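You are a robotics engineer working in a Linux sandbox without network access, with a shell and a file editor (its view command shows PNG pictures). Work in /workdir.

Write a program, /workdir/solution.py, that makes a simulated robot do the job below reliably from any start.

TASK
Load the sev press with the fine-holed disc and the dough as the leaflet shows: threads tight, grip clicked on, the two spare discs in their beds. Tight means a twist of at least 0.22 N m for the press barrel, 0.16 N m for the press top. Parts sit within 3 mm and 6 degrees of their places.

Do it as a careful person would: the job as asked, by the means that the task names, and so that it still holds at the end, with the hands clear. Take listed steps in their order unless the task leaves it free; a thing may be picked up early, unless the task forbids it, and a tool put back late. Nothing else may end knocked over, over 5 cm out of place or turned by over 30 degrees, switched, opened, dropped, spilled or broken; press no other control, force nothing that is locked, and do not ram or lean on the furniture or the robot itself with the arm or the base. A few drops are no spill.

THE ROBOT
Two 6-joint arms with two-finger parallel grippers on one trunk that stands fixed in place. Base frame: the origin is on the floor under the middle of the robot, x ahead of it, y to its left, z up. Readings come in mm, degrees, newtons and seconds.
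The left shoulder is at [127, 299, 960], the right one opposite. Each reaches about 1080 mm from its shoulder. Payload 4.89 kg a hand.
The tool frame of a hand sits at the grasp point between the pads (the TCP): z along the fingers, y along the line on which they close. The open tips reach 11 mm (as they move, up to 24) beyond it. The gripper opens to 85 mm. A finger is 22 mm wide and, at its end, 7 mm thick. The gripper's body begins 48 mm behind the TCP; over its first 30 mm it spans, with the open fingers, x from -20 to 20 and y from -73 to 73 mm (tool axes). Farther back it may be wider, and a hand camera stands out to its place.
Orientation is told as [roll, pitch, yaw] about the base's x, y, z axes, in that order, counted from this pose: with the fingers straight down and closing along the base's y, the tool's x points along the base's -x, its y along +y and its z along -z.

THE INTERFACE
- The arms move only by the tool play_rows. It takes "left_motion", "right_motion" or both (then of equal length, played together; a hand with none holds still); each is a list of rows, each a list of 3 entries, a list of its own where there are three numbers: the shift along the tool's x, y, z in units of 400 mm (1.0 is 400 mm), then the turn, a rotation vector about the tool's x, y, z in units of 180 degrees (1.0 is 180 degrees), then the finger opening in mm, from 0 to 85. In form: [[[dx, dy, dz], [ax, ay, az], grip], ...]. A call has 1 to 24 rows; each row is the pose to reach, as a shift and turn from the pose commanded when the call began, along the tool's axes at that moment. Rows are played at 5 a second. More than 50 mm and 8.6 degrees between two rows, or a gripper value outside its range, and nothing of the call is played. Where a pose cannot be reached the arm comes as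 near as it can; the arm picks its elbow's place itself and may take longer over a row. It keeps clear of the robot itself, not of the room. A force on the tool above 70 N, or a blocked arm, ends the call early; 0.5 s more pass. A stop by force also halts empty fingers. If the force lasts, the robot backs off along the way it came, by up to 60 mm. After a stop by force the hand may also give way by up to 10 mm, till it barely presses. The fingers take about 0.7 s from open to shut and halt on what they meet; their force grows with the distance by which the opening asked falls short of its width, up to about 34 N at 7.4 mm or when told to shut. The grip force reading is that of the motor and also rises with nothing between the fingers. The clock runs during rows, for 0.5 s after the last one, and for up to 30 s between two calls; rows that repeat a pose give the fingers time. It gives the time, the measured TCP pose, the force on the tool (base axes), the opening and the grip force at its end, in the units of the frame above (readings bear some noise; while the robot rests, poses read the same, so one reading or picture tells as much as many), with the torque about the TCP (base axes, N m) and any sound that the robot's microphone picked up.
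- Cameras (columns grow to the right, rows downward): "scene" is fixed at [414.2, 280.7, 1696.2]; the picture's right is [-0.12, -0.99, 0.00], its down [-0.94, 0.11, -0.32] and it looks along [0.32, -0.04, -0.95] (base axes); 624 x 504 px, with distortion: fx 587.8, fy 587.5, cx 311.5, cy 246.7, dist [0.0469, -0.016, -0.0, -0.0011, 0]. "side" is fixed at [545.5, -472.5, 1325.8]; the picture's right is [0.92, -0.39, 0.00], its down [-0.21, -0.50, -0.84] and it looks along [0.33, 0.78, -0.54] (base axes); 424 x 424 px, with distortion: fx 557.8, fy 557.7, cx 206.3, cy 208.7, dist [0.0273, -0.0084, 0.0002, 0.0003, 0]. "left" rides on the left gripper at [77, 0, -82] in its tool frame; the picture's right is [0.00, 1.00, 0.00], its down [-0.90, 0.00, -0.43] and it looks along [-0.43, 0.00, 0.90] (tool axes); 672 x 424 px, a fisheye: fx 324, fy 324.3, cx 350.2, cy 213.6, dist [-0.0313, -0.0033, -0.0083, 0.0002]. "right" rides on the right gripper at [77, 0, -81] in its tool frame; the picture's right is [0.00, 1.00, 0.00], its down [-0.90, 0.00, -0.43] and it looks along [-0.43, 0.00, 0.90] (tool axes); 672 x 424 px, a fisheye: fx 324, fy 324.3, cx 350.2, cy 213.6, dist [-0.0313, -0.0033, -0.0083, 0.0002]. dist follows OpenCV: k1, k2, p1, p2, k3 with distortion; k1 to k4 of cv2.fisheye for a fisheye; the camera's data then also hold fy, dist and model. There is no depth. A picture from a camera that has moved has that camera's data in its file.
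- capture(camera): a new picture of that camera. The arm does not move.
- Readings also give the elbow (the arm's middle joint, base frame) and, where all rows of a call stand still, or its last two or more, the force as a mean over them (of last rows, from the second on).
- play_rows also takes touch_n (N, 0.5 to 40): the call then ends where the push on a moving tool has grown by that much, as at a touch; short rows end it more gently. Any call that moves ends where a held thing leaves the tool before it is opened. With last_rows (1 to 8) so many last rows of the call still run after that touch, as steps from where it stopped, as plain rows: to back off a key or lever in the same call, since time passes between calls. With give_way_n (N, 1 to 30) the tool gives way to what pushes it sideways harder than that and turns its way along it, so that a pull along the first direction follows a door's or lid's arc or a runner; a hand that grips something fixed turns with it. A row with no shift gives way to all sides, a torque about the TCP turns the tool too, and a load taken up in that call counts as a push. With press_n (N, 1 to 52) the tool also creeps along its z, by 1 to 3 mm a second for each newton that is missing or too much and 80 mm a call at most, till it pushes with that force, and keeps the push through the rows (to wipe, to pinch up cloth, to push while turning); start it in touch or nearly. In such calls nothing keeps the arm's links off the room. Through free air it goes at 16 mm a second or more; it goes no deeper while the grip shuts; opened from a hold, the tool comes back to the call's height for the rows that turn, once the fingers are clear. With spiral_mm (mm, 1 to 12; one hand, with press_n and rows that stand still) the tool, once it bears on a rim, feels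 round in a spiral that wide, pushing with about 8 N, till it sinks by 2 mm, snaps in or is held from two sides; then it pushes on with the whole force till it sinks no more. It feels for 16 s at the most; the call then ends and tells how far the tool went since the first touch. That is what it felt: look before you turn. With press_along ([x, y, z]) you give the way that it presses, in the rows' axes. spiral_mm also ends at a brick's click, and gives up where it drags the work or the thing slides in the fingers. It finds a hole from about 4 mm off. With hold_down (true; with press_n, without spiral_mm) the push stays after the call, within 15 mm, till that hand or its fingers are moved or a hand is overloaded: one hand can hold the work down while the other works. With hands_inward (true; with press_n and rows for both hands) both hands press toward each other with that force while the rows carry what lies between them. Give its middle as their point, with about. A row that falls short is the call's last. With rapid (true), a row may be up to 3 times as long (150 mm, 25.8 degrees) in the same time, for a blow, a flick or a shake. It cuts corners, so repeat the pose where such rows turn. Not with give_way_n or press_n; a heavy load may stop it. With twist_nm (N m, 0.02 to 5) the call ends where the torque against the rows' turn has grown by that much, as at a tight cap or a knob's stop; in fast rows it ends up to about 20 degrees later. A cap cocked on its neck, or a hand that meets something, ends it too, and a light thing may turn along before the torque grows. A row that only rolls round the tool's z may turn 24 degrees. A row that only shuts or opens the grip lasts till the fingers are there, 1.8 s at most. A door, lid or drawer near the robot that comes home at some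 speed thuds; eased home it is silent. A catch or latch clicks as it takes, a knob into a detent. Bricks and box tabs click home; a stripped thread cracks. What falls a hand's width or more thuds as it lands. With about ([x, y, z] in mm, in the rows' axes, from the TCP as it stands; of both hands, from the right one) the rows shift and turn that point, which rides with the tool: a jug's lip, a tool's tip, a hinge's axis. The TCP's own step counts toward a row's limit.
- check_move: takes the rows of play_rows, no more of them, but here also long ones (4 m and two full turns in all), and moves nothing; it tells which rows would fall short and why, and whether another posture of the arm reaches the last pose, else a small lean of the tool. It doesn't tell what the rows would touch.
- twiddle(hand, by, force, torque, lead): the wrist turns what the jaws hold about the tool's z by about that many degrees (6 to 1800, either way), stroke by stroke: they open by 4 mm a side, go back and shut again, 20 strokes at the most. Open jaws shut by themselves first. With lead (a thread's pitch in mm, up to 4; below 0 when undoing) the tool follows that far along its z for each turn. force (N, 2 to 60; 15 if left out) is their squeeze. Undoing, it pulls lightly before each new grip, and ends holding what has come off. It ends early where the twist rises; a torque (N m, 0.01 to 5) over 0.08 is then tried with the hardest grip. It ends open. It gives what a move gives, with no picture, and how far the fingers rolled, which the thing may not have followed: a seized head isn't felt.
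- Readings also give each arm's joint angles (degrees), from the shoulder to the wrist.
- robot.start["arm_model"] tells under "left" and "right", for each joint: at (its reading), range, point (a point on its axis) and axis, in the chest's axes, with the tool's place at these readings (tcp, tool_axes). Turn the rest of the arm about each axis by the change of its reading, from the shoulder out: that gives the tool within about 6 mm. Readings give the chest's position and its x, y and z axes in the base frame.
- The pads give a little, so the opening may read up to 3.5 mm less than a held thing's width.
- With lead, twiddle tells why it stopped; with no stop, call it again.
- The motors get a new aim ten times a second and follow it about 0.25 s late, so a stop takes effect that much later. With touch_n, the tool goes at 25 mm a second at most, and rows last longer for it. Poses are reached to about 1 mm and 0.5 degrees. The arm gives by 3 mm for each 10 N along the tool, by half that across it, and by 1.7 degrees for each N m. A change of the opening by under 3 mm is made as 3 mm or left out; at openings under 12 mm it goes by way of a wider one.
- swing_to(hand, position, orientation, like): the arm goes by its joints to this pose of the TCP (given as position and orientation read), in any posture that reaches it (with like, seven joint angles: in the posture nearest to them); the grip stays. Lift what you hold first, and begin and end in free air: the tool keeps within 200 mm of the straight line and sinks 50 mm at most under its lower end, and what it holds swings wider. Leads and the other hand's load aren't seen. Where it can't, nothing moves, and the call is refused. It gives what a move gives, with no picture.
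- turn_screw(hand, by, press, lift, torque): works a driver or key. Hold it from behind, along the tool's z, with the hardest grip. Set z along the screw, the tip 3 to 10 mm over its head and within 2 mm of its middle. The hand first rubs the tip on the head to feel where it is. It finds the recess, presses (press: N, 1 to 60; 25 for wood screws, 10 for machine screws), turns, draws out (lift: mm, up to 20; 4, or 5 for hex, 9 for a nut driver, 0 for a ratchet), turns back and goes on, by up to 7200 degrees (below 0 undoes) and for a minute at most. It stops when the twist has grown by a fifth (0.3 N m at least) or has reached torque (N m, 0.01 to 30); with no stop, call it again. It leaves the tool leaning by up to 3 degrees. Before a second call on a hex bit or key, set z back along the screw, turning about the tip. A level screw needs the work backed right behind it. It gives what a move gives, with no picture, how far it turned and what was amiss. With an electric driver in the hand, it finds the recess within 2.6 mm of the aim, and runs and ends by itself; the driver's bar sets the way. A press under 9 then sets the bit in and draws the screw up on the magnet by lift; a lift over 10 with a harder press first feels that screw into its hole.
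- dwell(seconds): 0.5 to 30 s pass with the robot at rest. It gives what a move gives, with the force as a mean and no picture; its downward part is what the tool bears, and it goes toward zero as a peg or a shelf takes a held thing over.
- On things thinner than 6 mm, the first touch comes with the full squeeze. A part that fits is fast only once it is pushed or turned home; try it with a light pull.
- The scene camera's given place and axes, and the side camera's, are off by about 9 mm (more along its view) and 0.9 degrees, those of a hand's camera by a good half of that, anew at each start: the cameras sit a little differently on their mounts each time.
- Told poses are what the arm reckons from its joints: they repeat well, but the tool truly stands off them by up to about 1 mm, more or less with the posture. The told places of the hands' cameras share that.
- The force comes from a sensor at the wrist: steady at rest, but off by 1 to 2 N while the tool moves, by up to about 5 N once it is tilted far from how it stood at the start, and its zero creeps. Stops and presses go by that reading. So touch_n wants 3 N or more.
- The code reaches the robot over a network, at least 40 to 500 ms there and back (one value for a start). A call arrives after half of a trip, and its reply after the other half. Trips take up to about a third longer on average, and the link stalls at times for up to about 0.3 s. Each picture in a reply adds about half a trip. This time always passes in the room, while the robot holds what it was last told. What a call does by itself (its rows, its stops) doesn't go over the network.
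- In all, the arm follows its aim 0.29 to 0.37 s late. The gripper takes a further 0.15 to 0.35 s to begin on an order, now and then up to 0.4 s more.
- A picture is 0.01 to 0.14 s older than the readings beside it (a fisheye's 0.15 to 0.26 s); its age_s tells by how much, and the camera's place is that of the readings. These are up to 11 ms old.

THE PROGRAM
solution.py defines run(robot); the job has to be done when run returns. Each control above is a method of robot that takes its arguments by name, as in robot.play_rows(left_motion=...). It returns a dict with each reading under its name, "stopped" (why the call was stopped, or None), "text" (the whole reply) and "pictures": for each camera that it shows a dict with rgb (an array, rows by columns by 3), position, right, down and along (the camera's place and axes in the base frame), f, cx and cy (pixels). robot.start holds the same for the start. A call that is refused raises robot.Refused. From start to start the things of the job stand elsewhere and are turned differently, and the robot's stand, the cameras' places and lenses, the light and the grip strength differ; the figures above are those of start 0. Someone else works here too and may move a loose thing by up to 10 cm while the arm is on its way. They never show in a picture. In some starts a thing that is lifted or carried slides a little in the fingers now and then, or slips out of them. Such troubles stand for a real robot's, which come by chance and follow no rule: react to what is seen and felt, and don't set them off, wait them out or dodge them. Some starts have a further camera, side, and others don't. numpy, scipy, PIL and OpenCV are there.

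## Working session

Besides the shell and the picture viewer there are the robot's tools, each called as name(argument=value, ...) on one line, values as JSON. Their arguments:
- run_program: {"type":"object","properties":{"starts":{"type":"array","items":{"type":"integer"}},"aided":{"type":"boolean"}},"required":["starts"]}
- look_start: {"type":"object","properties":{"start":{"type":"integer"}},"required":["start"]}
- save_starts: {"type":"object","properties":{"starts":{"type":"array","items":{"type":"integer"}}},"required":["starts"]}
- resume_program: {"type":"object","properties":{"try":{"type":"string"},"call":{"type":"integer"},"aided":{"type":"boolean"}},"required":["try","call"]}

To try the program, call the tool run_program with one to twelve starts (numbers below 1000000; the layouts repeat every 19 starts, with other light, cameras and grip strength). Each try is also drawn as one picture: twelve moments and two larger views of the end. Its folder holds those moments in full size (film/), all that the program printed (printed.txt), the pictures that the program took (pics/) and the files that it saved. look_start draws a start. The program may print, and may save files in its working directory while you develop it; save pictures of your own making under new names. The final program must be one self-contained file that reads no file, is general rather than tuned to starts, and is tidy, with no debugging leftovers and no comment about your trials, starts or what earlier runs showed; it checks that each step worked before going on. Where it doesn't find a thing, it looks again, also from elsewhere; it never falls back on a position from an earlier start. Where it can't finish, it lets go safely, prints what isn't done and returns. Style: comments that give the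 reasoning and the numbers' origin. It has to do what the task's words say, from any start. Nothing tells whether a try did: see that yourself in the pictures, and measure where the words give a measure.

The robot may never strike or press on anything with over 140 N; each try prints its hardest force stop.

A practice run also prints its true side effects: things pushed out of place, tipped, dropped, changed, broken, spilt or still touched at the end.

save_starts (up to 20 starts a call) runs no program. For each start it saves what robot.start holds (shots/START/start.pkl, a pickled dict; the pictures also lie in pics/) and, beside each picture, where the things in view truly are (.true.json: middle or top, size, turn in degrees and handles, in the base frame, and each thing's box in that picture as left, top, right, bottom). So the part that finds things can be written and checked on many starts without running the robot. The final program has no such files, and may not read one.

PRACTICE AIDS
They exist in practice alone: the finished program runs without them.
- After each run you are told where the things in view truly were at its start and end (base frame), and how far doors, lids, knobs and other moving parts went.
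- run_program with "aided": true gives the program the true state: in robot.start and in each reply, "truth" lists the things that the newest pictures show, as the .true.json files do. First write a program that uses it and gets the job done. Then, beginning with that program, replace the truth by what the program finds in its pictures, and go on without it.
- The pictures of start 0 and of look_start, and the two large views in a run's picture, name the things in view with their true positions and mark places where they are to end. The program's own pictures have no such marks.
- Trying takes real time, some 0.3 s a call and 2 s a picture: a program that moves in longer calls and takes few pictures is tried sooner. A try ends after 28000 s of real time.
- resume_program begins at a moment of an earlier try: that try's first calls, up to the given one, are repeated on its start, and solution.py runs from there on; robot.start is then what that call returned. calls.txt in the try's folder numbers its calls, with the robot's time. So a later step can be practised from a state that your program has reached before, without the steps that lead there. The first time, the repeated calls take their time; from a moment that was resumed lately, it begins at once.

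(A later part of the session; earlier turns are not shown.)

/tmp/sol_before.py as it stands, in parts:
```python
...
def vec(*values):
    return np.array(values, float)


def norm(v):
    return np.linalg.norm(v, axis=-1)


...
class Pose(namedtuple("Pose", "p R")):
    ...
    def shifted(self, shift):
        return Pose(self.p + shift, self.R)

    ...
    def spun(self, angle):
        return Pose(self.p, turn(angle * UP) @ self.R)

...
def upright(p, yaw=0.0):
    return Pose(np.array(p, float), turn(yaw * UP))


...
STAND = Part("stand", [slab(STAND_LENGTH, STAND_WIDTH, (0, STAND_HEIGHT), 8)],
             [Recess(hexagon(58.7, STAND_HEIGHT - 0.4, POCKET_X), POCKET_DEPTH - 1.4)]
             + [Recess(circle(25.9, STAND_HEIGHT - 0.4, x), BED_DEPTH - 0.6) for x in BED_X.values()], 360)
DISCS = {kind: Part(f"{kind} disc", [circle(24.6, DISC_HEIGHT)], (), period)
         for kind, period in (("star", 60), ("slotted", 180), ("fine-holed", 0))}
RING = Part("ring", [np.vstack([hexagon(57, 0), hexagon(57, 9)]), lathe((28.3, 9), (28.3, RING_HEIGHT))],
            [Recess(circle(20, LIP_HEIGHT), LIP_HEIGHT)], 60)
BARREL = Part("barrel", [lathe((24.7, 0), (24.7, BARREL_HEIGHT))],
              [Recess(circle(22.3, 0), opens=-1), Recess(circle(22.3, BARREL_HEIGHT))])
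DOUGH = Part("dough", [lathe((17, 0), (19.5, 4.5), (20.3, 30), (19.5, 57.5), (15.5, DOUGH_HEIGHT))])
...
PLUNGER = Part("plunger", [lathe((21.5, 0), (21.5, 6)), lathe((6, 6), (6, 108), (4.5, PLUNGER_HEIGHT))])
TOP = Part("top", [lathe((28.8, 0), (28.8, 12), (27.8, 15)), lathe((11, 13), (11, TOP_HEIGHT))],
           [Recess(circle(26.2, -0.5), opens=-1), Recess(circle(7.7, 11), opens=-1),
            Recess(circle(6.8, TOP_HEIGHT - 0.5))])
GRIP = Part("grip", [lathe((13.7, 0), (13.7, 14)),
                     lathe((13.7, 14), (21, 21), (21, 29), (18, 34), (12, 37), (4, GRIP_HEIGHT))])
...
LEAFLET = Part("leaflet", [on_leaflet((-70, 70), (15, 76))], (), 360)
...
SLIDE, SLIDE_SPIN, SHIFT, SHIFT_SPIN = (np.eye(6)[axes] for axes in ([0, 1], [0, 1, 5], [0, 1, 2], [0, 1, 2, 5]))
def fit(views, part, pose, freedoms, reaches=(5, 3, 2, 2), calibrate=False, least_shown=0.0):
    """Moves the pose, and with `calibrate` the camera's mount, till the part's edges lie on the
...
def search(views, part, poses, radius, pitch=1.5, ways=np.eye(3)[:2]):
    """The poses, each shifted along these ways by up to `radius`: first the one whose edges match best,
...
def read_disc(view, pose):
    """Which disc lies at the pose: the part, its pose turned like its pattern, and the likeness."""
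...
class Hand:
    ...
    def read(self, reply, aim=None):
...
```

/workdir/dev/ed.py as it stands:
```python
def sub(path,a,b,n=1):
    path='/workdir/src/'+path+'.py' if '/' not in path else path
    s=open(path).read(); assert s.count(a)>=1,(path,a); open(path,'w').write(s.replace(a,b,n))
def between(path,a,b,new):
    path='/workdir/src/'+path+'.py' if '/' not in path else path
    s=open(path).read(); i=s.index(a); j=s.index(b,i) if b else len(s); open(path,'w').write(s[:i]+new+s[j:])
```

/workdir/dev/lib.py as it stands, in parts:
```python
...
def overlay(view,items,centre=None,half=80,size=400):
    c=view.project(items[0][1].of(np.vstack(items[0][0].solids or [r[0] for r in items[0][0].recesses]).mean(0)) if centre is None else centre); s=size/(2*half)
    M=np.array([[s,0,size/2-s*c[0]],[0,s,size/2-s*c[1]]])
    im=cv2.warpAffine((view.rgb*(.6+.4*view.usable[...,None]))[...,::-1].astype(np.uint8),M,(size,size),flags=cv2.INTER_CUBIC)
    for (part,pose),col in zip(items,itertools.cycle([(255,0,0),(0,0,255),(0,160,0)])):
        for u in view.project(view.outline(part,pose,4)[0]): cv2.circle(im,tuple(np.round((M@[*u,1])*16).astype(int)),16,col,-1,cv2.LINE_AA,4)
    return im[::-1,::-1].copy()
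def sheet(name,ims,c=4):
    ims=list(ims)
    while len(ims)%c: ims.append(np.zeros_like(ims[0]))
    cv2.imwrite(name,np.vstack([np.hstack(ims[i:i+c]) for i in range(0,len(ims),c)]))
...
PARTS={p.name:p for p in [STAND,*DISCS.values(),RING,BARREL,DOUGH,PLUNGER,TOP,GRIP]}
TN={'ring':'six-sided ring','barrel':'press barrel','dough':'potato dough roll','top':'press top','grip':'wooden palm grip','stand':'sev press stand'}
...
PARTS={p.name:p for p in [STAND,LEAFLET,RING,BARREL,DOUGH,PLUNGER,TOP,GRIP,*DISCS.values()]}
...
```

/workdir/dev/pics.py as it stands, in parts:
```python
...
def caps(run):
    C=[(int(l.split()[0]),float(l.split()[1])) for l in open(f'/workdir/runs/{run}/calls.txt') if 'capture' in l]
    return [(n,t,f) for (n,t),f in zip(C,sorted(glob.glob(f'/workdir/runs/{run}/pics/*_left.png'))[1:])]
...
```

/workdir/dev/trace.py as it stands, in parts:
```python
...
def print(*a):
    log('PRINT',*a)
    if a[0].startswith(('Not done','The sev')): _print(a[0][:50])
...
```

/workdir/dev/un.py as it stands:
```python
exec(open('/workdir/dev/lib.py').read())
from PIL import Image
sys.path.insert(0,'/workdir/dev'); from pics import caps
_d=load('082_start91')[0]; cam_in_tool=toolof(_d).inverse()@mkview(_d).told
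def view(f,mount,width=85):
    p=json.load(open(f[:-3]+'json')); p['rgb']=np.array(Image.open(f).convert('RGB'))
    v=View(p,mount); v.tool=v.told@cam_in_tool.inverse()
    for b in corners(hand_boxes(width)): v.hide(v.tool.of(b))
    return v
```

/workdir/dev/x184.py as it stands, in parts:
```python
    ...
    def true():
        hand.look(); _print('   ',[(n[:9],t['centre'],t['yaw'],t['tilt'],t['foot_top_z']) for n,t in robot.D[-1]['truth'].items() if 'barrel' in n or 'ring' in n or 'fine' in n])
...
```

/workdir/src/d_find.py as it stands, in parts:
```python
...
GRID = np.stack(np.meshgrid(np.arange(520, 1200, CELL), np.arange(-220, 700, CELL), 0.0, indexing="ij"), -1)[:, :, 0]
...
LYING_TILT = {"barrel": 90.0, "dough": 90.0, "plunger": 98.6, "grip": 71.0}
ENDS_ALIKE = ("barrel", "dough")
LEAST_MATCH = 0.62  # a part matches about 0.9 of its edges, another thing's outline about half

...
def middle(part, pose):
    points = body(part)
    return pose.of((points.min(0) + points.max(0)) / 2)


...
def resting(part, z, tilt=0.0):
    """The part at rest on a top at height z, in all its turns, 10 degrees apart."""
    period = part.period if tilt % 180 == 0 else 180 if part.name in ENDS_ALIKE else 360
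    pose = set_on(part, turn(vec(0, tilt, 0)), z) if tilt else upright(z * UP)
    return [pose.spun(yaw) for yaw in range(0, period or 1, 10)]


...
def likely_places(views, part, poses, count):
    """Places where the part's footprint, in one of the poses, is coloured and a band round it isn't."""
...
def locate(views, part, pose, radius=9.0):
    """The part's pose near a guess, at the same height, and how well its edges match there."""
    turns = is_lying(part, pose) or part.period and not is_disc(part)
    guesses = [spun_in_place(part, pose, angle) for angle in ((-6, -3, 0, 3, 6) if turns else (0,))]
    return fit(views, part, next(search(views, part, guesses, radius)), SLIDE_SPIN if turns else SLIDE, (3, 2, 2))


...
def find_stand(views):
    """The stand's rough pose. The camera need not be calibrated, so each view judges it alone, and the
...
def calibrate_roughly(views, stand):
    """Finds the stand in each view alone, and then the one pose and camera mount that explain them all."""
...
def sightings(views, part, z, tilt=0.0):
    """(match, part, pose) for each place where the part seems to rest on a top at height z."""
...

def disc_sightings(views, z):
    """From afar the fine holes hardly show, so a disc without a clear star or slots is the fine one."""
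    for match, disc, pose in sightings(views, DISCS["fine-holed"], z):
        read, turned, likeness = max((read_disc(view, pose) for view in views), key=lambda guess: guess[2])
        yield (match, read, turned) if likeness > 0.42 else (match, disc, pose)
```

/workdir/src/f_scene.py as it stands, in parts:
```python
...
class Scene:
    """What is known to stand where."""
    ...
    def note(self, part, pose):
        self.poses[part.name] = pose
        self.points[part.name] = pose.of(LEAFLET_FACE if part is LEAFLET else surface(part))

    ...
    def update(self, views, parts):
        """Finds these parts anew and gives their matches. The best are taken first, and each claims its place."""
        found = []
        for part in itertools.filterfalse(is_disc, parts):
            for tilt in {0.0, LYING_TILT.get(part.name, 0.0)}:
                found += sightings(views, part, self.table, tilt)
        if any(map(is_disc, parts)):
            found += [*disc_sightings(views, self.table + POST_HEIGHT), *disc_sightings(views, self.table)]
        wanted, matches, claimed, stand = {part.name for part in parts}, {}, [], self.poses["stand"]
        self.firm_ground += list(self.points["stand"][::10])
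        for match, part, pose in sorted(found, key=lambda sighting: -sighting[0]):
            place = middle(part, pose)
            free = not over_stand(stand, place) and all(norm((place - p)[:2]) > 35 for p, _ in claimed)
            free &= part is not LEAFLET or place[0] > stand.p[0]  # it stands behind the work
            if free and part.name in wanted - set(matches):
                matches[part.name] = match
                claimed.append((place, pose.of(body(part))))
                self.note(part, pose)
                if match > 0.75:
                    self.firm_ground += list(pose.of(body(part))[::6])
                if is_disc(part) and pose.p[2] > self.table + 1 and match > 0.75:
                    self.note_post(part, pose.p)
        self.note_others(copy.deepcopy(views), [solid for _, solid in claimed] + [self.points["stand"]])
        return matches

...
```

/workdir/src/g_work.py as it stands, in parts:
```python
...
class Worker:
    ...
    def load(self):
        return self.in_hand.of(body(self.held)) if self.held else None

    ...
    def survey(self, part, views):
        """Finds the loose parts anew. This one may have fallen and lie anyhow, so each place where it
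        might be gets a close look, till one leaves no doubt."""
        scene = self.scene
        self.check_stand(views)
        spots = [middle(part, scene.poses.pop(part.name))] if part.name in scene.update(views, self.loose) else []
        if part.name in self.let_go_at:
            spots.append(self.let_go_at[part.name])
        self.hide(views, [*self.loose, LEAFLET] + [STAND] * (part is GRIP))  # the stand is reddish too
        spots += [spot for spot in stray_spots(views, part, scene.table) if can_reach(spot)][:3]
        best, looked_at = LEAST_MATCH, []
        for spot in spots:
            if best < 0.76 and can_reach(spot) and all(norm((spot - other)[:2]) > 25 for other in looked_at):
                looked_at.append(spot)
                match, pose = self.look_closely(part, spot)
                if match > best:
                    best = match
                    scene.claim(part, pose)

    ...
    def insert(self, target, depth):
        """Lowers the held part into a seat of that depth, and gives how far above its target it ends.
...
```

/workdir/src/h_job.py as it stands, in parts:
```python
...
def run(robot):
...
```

```bash
cd /workdir && python3 - <<'E'
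import sys; sys.path.insert(0,'/workdir/dev')
from ed import *
sub('d_find','''def disc_sightings(views, z):''','''def bleached_sightings(views, part, z):
    """A patch of sun can leave a part without colour, so this searches the whole top, tile by tile, for
    the outline of the standing part. Folds in cloth match that by up to 0.7."""
    for spot in GRID[25::30, 40::30].reshape(-1, 3):
        poses = [pose.shifted(spot) for pose in resting(part, z)]
        for guess in itertools.islice(search(views, part, poses, 43, 3), 1):
            pose, match = fit(views, part, guess, SLIDE_SPIN if part.period else SLIDE, (4, 2, 2), least_shown=0.4)
            if match > SURE_MATCH:
                yield match, part, pose


def disc_sightings(views, z):''')
sub('d_find','''LEAST_MATCH = 0.62  # a part''','''LEAST_MATCH, SURE_MATCH = 0.62, 0.75  # a part''')
sub('f_scene','''            for tilt in {0.0, LYING_TILT.get(part.name, 0.0)}:
                found += sightings(views, part, self.table, tilt)
''','''            for tilt in {0.0, LYING_TILT.get(part.name, 0.0)}:
                found += sightings(views, part, self.table, tilt)
            if part is not LEAFLET and not any(seen is part and match > SURE_MATCH for match, seen, _ in found):
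                found += bleached_sightings(views, part, self.table)
''')
sub('f_scene','if match > 0.75:','if match > SURE_MATCH:')
sub('f_scene','and match > 0.75:','and match > SURE_MATCH:')
sub('g_work','if best < 0.76 and','if best <= SURE_MATCH and')
E
cat > tmp/edge2.py <<'E'
exec(open('/workdir/dev/un.py').read())
import os,time
from multiprocessing import Pool
cv2.setNumThreads(1)
def one(run):
    C=caps(run); mount=np.zeros(9); mount[6:]=OFF
    vs=[view(f,mount) for n,t,f in C[:7]]
    stand,m=calibrate_roughly(vs[:7],find_stand(vs[:4]))
    k=int(run.split('start')[1])%19
    T={t['name']:t for f in glob.glob(f'/workdir/shots/{k}/pics/*.true.json') for t in json.load(open(f))['things']}
    cen=lambda n: vec(*(T[TN.get(n,n)].get('centre') or T[TN.get(n,n)]['middle']))
    S=Scene(); S.table=stand.p[2]; S.note(STAND,stand); parts=[*DISCS.values(), RING, BARREL, DOUGH, PLUNGER, TOP, GRIP]
    t=time.process_time(); M=S.update(vs[:4],parts+[LEAFLET])
    out=[run,'%.0fs'%(time.process_time()-t),'min %.2f'%min(M.values())]
    for p in parts:
        if p.name not in M: out.append('MISSING '+p.name)
        elif norm((middle(p,S.poses[p.name])-cen(p.name))[:2])>6: out.append('WRONG '+p.name)
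    for part in (RING,BARREL,PLUNGER,TOP,GRIP) if int(run[-1])%3==0 else ():
        t=time.process_time()
        B=sorted(bleached_sightings(vs[:4],part,stand.p[2]),key=lambda s:-s[0])
        out+=['|',part.name,[round(float(m),2) for m,_,p in B if norm((p.p-cen(part.name))[:2])<6][:1],[(round(float(m),2),p.p[:2].round().tolist()) for m,_,p in B if norm((p.p-cen(part.name))[:2])>=6][:1],'%.0fs'%(time.process_time()-t)]
    return out
D=load('100_start165'); OFF=D[6]['mount'][6:]
runs=sorted(os.path.basename(r) for r in glob.glob('/workdir/runs/10[35]_*')+glob.glob('/workdir/runs/099_*'))
with Pool(2) as P:
    for r in P.imap(one,runs): print(*r,flush=True)
E
OMP_NUM_THREADS=1 OPENBLAS_NUM_THREADS=1 python3 tmp/edge2.py
```

```text
099_start161 12s min 0.71
099_start162 12s min 0.68
099_start163 12s min 0.79 | ring [0.87] [] 18s | barrel [] [] 6s | plunger [0.95] [] 5s | top [1.0] [] 5s | grip [1.0] [] 4s
099_start164 12s min 0.81
099_start165 12s min 0.71
099_start166 12s min 0.74 | ring [0.92] [] 18s | barrel [] [] 6s | plunger [0.95] [] 5s | top [0.97] [] 5s | grip [1.0] [] 4s
099_start167 12s min 0.66 WRONG fine-holed disc
099_start168 11s min 0.83
099_start169 12s min 0.82 | ring [0.87] [] 17s | barrel [] [] 6s | plunger [0.91] [] 5s | top [0.99] [] 5s | grip [1.0] [] 4s
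099_start170 12s min 0.77 | ring [0.77] [] 17s | barrel [] [] 6s | plunger [0.87] [] 5s | top [0.99] [] 5s | grip [1.0] [] 4s
099_start171 17s min 0.69 WRONG barrel
099_start173 11s min 0.85 | ring [0.86] [] 17s | barrel [] [] 5s | plunger [0.92] [] 5s | top [0.99] [] 5s | grip [1.0] [] 4s
103_start172 11s min 0.77
103_start174 11s min 0.81
103_start175 12s min 0.87
103_start176 13s min 0.87 | ring [0.92] [] 17s | barrel [0.86] [] 6s | plunger [0.94] [] 5s | top [1.0] [] 5s | grip [1.0] [] 4s
103_start177 12s min 0.83
103_start178 11s min 0.73
103_start179 12s min 0.82 | ring [0.88] [] 18s | barrel [] [] 6s | plunger [0.93] [] 5s | top [0.96] [] 5s | grip [1.0] [] 4s
103_start180 12s min 0.75 | ring [0.85] [] 18s | barrel [] [] 6s | plunger [0.85] [] 5s | top [0.98] [] 5s | grip [0.95] [] 4s
103_start181 12s min 0.80
103_start182 12s min 0.82
103_start183 12s min 0.66 | ring [0.84] [] 19s | barrel [] [] 6s | plunger [0.9] [] 5s | top [1.0] [] 5s | grip [1.0] [] 4s
103_start184 12s min 0.82
105_start185 12s min 0.71
105_start186 12s min 0.82 | ring [0.85] [] 17s | barrel [] [] 6s | plunger [0.87] [] 5s | top [0.97] [] 5s | grip [1.0] [] 4s
105_start187 11s min 0.79
105_start188 12s min 0.89
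105_start189 12s min 0.77 | ring [0.76] [] 16s | barrel [] [] 6s | plunger [0.88] [] 5s | top [1.0] [(0.78, [1004.0, 393.0])] 5s | grip [1.0] [] 4s
105_start190 11s min 0.78 | ring [0.86] [] 15s | barrel [] [] 6s | plunger [0.94] [] 5s | top [0.99] [] 5s | grip [1.0] [] 4s
105_start191 16s min 0.75
105_start192 11s min 0.79
105_start193 16s min 0.84 | ring [0.94] [] 18s | barrel [] [] 6s | plunger [0.9] [] 5s | top [0.98] [] 5s | grip [1.0] [] 4s
105_start194 12s min 0.80
105_start195 12s min 0.86
Still running in the background as job /tmp/bash_jobs.1000/d19ca46bd8ef (pid 8034).
```

```bash
cd /workdir; tail -3 /tmp/bash_jobs.1000/d19ca46bd8ef/stdout; cat /tmp/bash_jobs.1000/d19ca46bd8ef/rc; cat runs/099_start171/printed.txt; diff -r old/src15 src
```

```text
105_start194 12s min 0.80
105_start195 12s min 0.86
105_start196 12s min 0.86 | ring [0.94] [] 18s | barrel [] [] 6s | plunger [0.94] [] 4s | top [0.98] [] 5s | grip [1.0] [] 4s
0
barrel into the ring: the barrel is not where it was
barrel into the ring: the barrel is not in its place
The sev press is loaded.
diff -r old/src15/d_find.py src/d_find.py
8c8
< LEAST_MATCH = 0.62  # a part matches about 0.9 of its edges, another thing's outline about half
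---
> LEAST_MATCH, SURE_MATCH = 0.62, 0.75  # a part matches about 0.9 of its edges, another thing's outline about half
223a224,234
> 
> 
> def bleached_sightings(views, part, z):
>     """A patch of sun can leave a part without colour, so this searches the whole top, tile by tile, for
>     the outline of the standing part. Folds in cloth match that by up to 0.7."""
>     for spot in GRID[25::30, 40::30].reshape(-1, 3):
>         poses = [pose.shifted(spot) for pose in resting(part, z)]
>         for guess in itertools.islice(search(views, part, poses, 43, 3), 1):
>             pose, match = fit(views, part, guess, SLIDE_SPIN if part.period else SLIDE, (4, 2, 2), least_shown=0.4)
>             if match > SURE_MATCH:
>                 yield match, part, pose
diff -r old/src15/f_scene.py src/f_scene.py
113a114,115
>             if part is not LEAFLET and not any(seen is part and match > SURE_MATCH for match, seen, _ in found):
>                 found += bleached_sightings(views, part, self.table)
126c128
<                 if match > 0.75:
---
>                 if match > SURE_MATCH:
128c130
<                 if is_disc(part) and pose.p[2] > self.table + 1 and match > 0.75:
---
>                 if is_disc(part) and pose.p[2] > self.table + 1 and match > SURE_MATCH:
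diff -r old/src15/g_work.py src/g_work.py
156c156
<             if best < 0.76 and can_reach(spot) and all(norm((spot - other)[:2]) > 25 for other in looked_at):
---
>             if best <= SURE_MATCH and can_reach(spot) and all(norm((spot - other)[:2]) > 25 for other in looked_at):
```

```bash
cd /workdir && cat > tmp/edge3.py <<'E'
exec(open('/workdir/dev/un.py').read())
D=load('100_start165'); OFF=D[6]['mount'][6:]
ims=[]
for run,name in (('099_start171','barrel'),('099_start167','fine-holed disc')):
    C=caps(run); mount=np.zeros(9); mount[6:]=OFF
    vs=[view(f,mount) for n,t,f in C[:7]]
    stand,m=calibrate_roughly(vs[:7],find_stand(vs[:4]))
    k=int(run.split('start')[1])%19
    T={t['name']:t for f in glob.glob(f'/workdir/shots/{k}/pics/*.true.json') for t in json.load(open(f))['things']}
    t=T[TN.get(name,name)]; c=vec(*(t.get('centre') or t['middle'])); print(t)
    part=PARTS[name]; z=stand.p[2]
    if name=='barrel':
        S=list(sightings(vs[:4],part,z,90))
        for g in likely_places(vs[:4],part,resting(part,z,90),14):
            if norm((middle(part,g)-c)[:2])<60: print('guess',middle(part,g),g.heading, locate(vs[:4],part,g)[1])
        g=resting(part,z,90)[0].spun(-13); g=g.shifted((c-middle(part,g))*(1,1,0)); tp,m=locate(vs[:4],part,g); print('from truth',m)
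    else:
        S=list(disc_sightings(vs[:4],z+20))+list(disc_sightings(vs[:4],z))
        for g in likely_places(vs[:4],part,resting(part,z+20),14): print('guess',g.p, locate(vs[:4],part,g)[1])
        tp,m=locate(vs[:4],part,upright((*c[:2],z+20))); print('from truth',m,[ (r and r.name,round(l,2)) for r,_,l in (read_disc(v,tp) for v in vs[:4])])
    for m,p,pose in S: print(p.name,round(m,2),middle(p,pose),round(pose.heading))
    sc=Scene(); sc.table=z; sc.note(STAND,stand); M=sc.update(vs[:4],[*DISCS.values(), RING, BARREL, DOUGH, PLUNGER, TOP, GRIP, LEAFLET]); print(M[name],middle(part,sc.poses[name]))
    ims+=[overlay(v,[(part,tp),(part,sc.poses[name])],half=80,size=400) for v in vs[:4]]
sheet('tmp/a.png',ims,4)
E
python3 tmp/edge3.py
```

```text
{'name': 'press barrel', 'centre': [627.0, 462.0, 765.0], 'size': [50.0, 50.0, 105.0], 'yaw': -13.0, 'tilt': 90, 'foot_top_z': [740.0, 790.0], 'box': [288, 173, 337, 260]}
guess [648.   454.   763.89] 160.0 0.6946902654867256
from truth 0.9392523364485982
barrel 0.69 [639.03 456.95 763.89] 167
0.6946902654867256 [639.03 456.95 763.89]
{'name': 'fine-holed disc', 'centre': [747.0, 173.0, 761.0], 'size': [49.0, 49.0, 2.0], 'yaw': -90.0, 'tilt': 0, 'foot_top_z': [760.0, 762.0]}
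guess [790.   396.   760.67] 0.3425414364640884
guess [984.    20.   760.67] 0.2894736842105263
guess [920.   468.   760.67] 0.48344370860927155
guess [686.   -16.   760.67] 0.38271604938271603
guess [744.    98.   760.67] 0.8620689655172413
guess [958.   350.   760.67] 0.3983739837398374
guess [964.   416.   760.67] 0.36507936507936506
guess [1026.   -142.    760.67] 0.4393939393939394
guess [1042.    -82.    760.67] 0.631578947368421
guess [740.   254.   760.67] 0.9161290322580645
guess [1052.    276.    760.67] 0.4076923076923077
guess [1198.    104.    760.67] 0.4523809523809524
guess [1006.      8.    760.67] 0.4019607843137255
guess [944.   434.   760.67] 0.4563758389261745
from truth 0.9423076923076923 [('fine-holed disc', np.float64(0.03)), ('fine-holed disc', np.float64(0.02)), (None, 0.0), ('fine-holed disc', np.float64(0.12))]
star disc 0.86 [745.16  94.95 763.07] 0
fine-holed disc 0.63 [1041.16  -83.8   763.07] 0
slotted disc 0.92 [744.71 250.61 763.07] 0
fine-holed disc 0.66 [1039.03 -158.05  743.07] 0
0.65625 [1039.03 -158.05  743.07]
```

View /workdir/tmp/a.png

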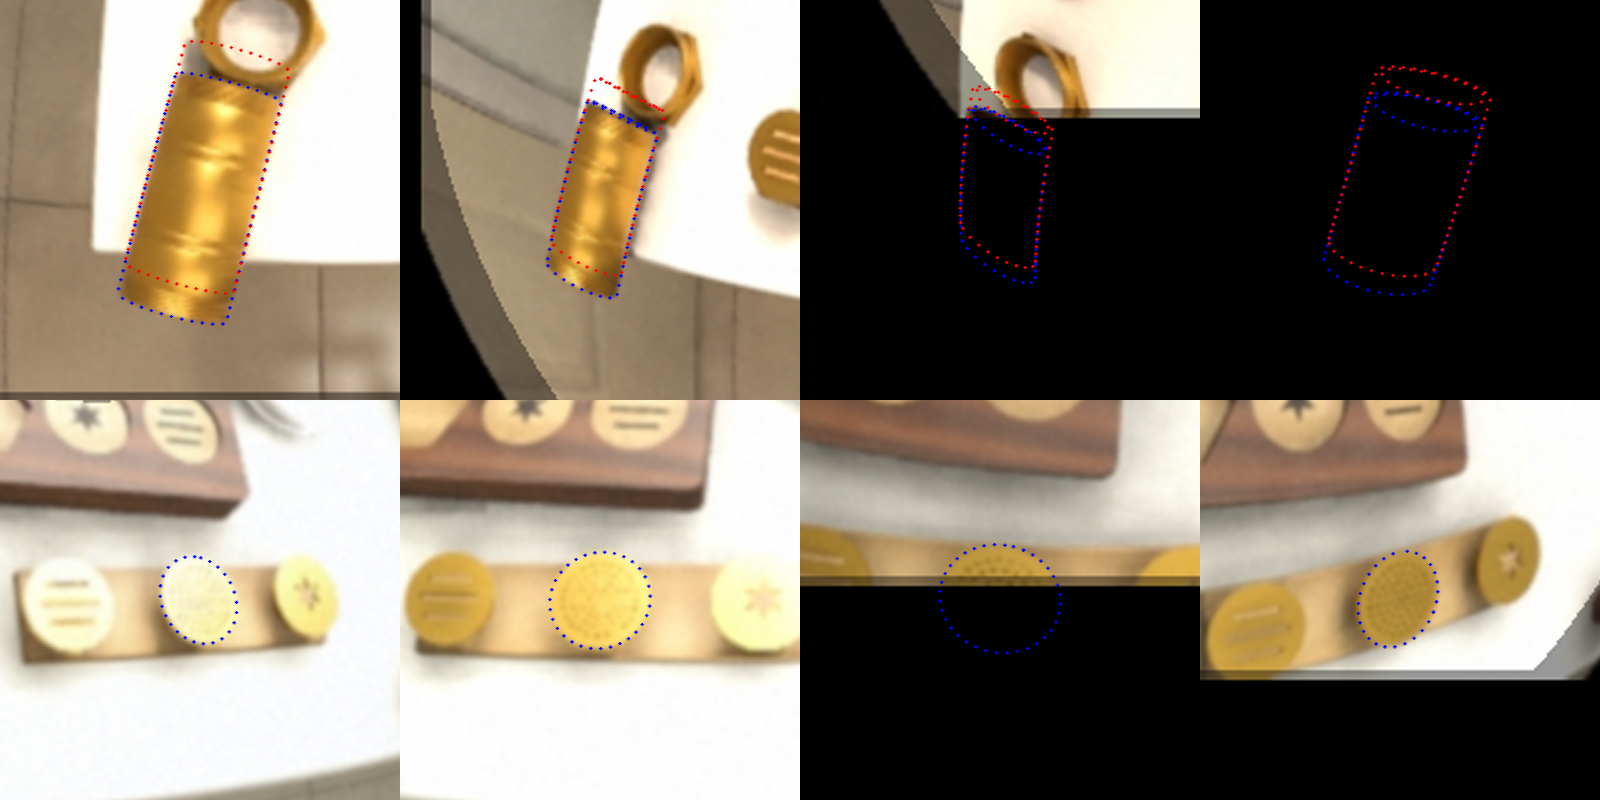

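```bash
cd /workdir && ls && ls src old && wc -l solution.py src/* && diff -r old/src15 src
```

```text
__pycache__
dev
old
pics
runs
shots
solution.py
src
start0
tmp
old:
src1
src10
src11
src12
src13
src14
src15
src2
src3
src4
src5
src6
src7
src8
src9

src:
a_head.py
b_parts.py
c_view.py
d_find.py
e_hand.py
f_scene.py
g_work.py
h_job.py
  1920 solution.py
   164 src/a_head.py
    72 src/b_parts.py
   212 src/c_view.py
   243 src/d_find.py
   103 src/e_hand.py
   226 src/f_scene.py
   558 src/g_work.py
   355 src/h_job.py
  3853 total
diff -r old/src15/d_find.py src/d_find.py
8c8
< LEAST_MATCH = 0.62  # a part matches about 0.9 of its edges, another thing's outline about half
---
> LEAST_MATCH, SURE_MATCH = 0.62, 0.75  # a part matches about 0.9 of its edges, another thing's outline about half
223a224,234
> 
> 
> def bleached_sightings(views, part, z):
>     """A patch of sun can leave a part without colour, so this searches the whole top, tile by tile, for
>     the outline of the standing part. Folds in cloth match that by up to 0.7."""
>     for spot in GRID[25::30, 40::30].reshape(-1, 3):
>         poses = [pose.shifted(spot) for pose in resting(part, z)]
>         for guess in itertools.islice(search(views, part, poses, 43, 3), 1):
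>             pose, match = fit(views, part, guess, SLIDE_SPIN if part.period else SLIDE, (4, 2, 2), least_shown=0.4)
>             if match > SURE_MATCH:
>                 yield match, part, pose
diff -r old/src15/f_scene.py src/f_scene.py
113a114,115
>             if part is not LEAFLET and not any(seen is part and match > SURE_MATCH for match, seen, _ in found):
>                 found += bleached_sightings(views, part, self.table)
126c128
<                 if match > 0.75:
---
>                 if match > SURE_MATCH:
128c130
<                 if is_disc(part) and pose.p[2] > self.table + 1 and match > 0.75:
---
>                 if is_disc(part) and pose.p[2] > self.table + 1 and match > SURE_MATCH:
diff -r old/src15/g_work.py src/g_work.py
156c156
<             if best < 0.76 and can_reach(spot) and all(norm((spot - other)[:2]) > 25 for other in looked_at):
---
>             if best <= SURE_MATCH and can_reach(spot) and all(norm((spot - other)[:2]) > 25 for other in looked_at):
```

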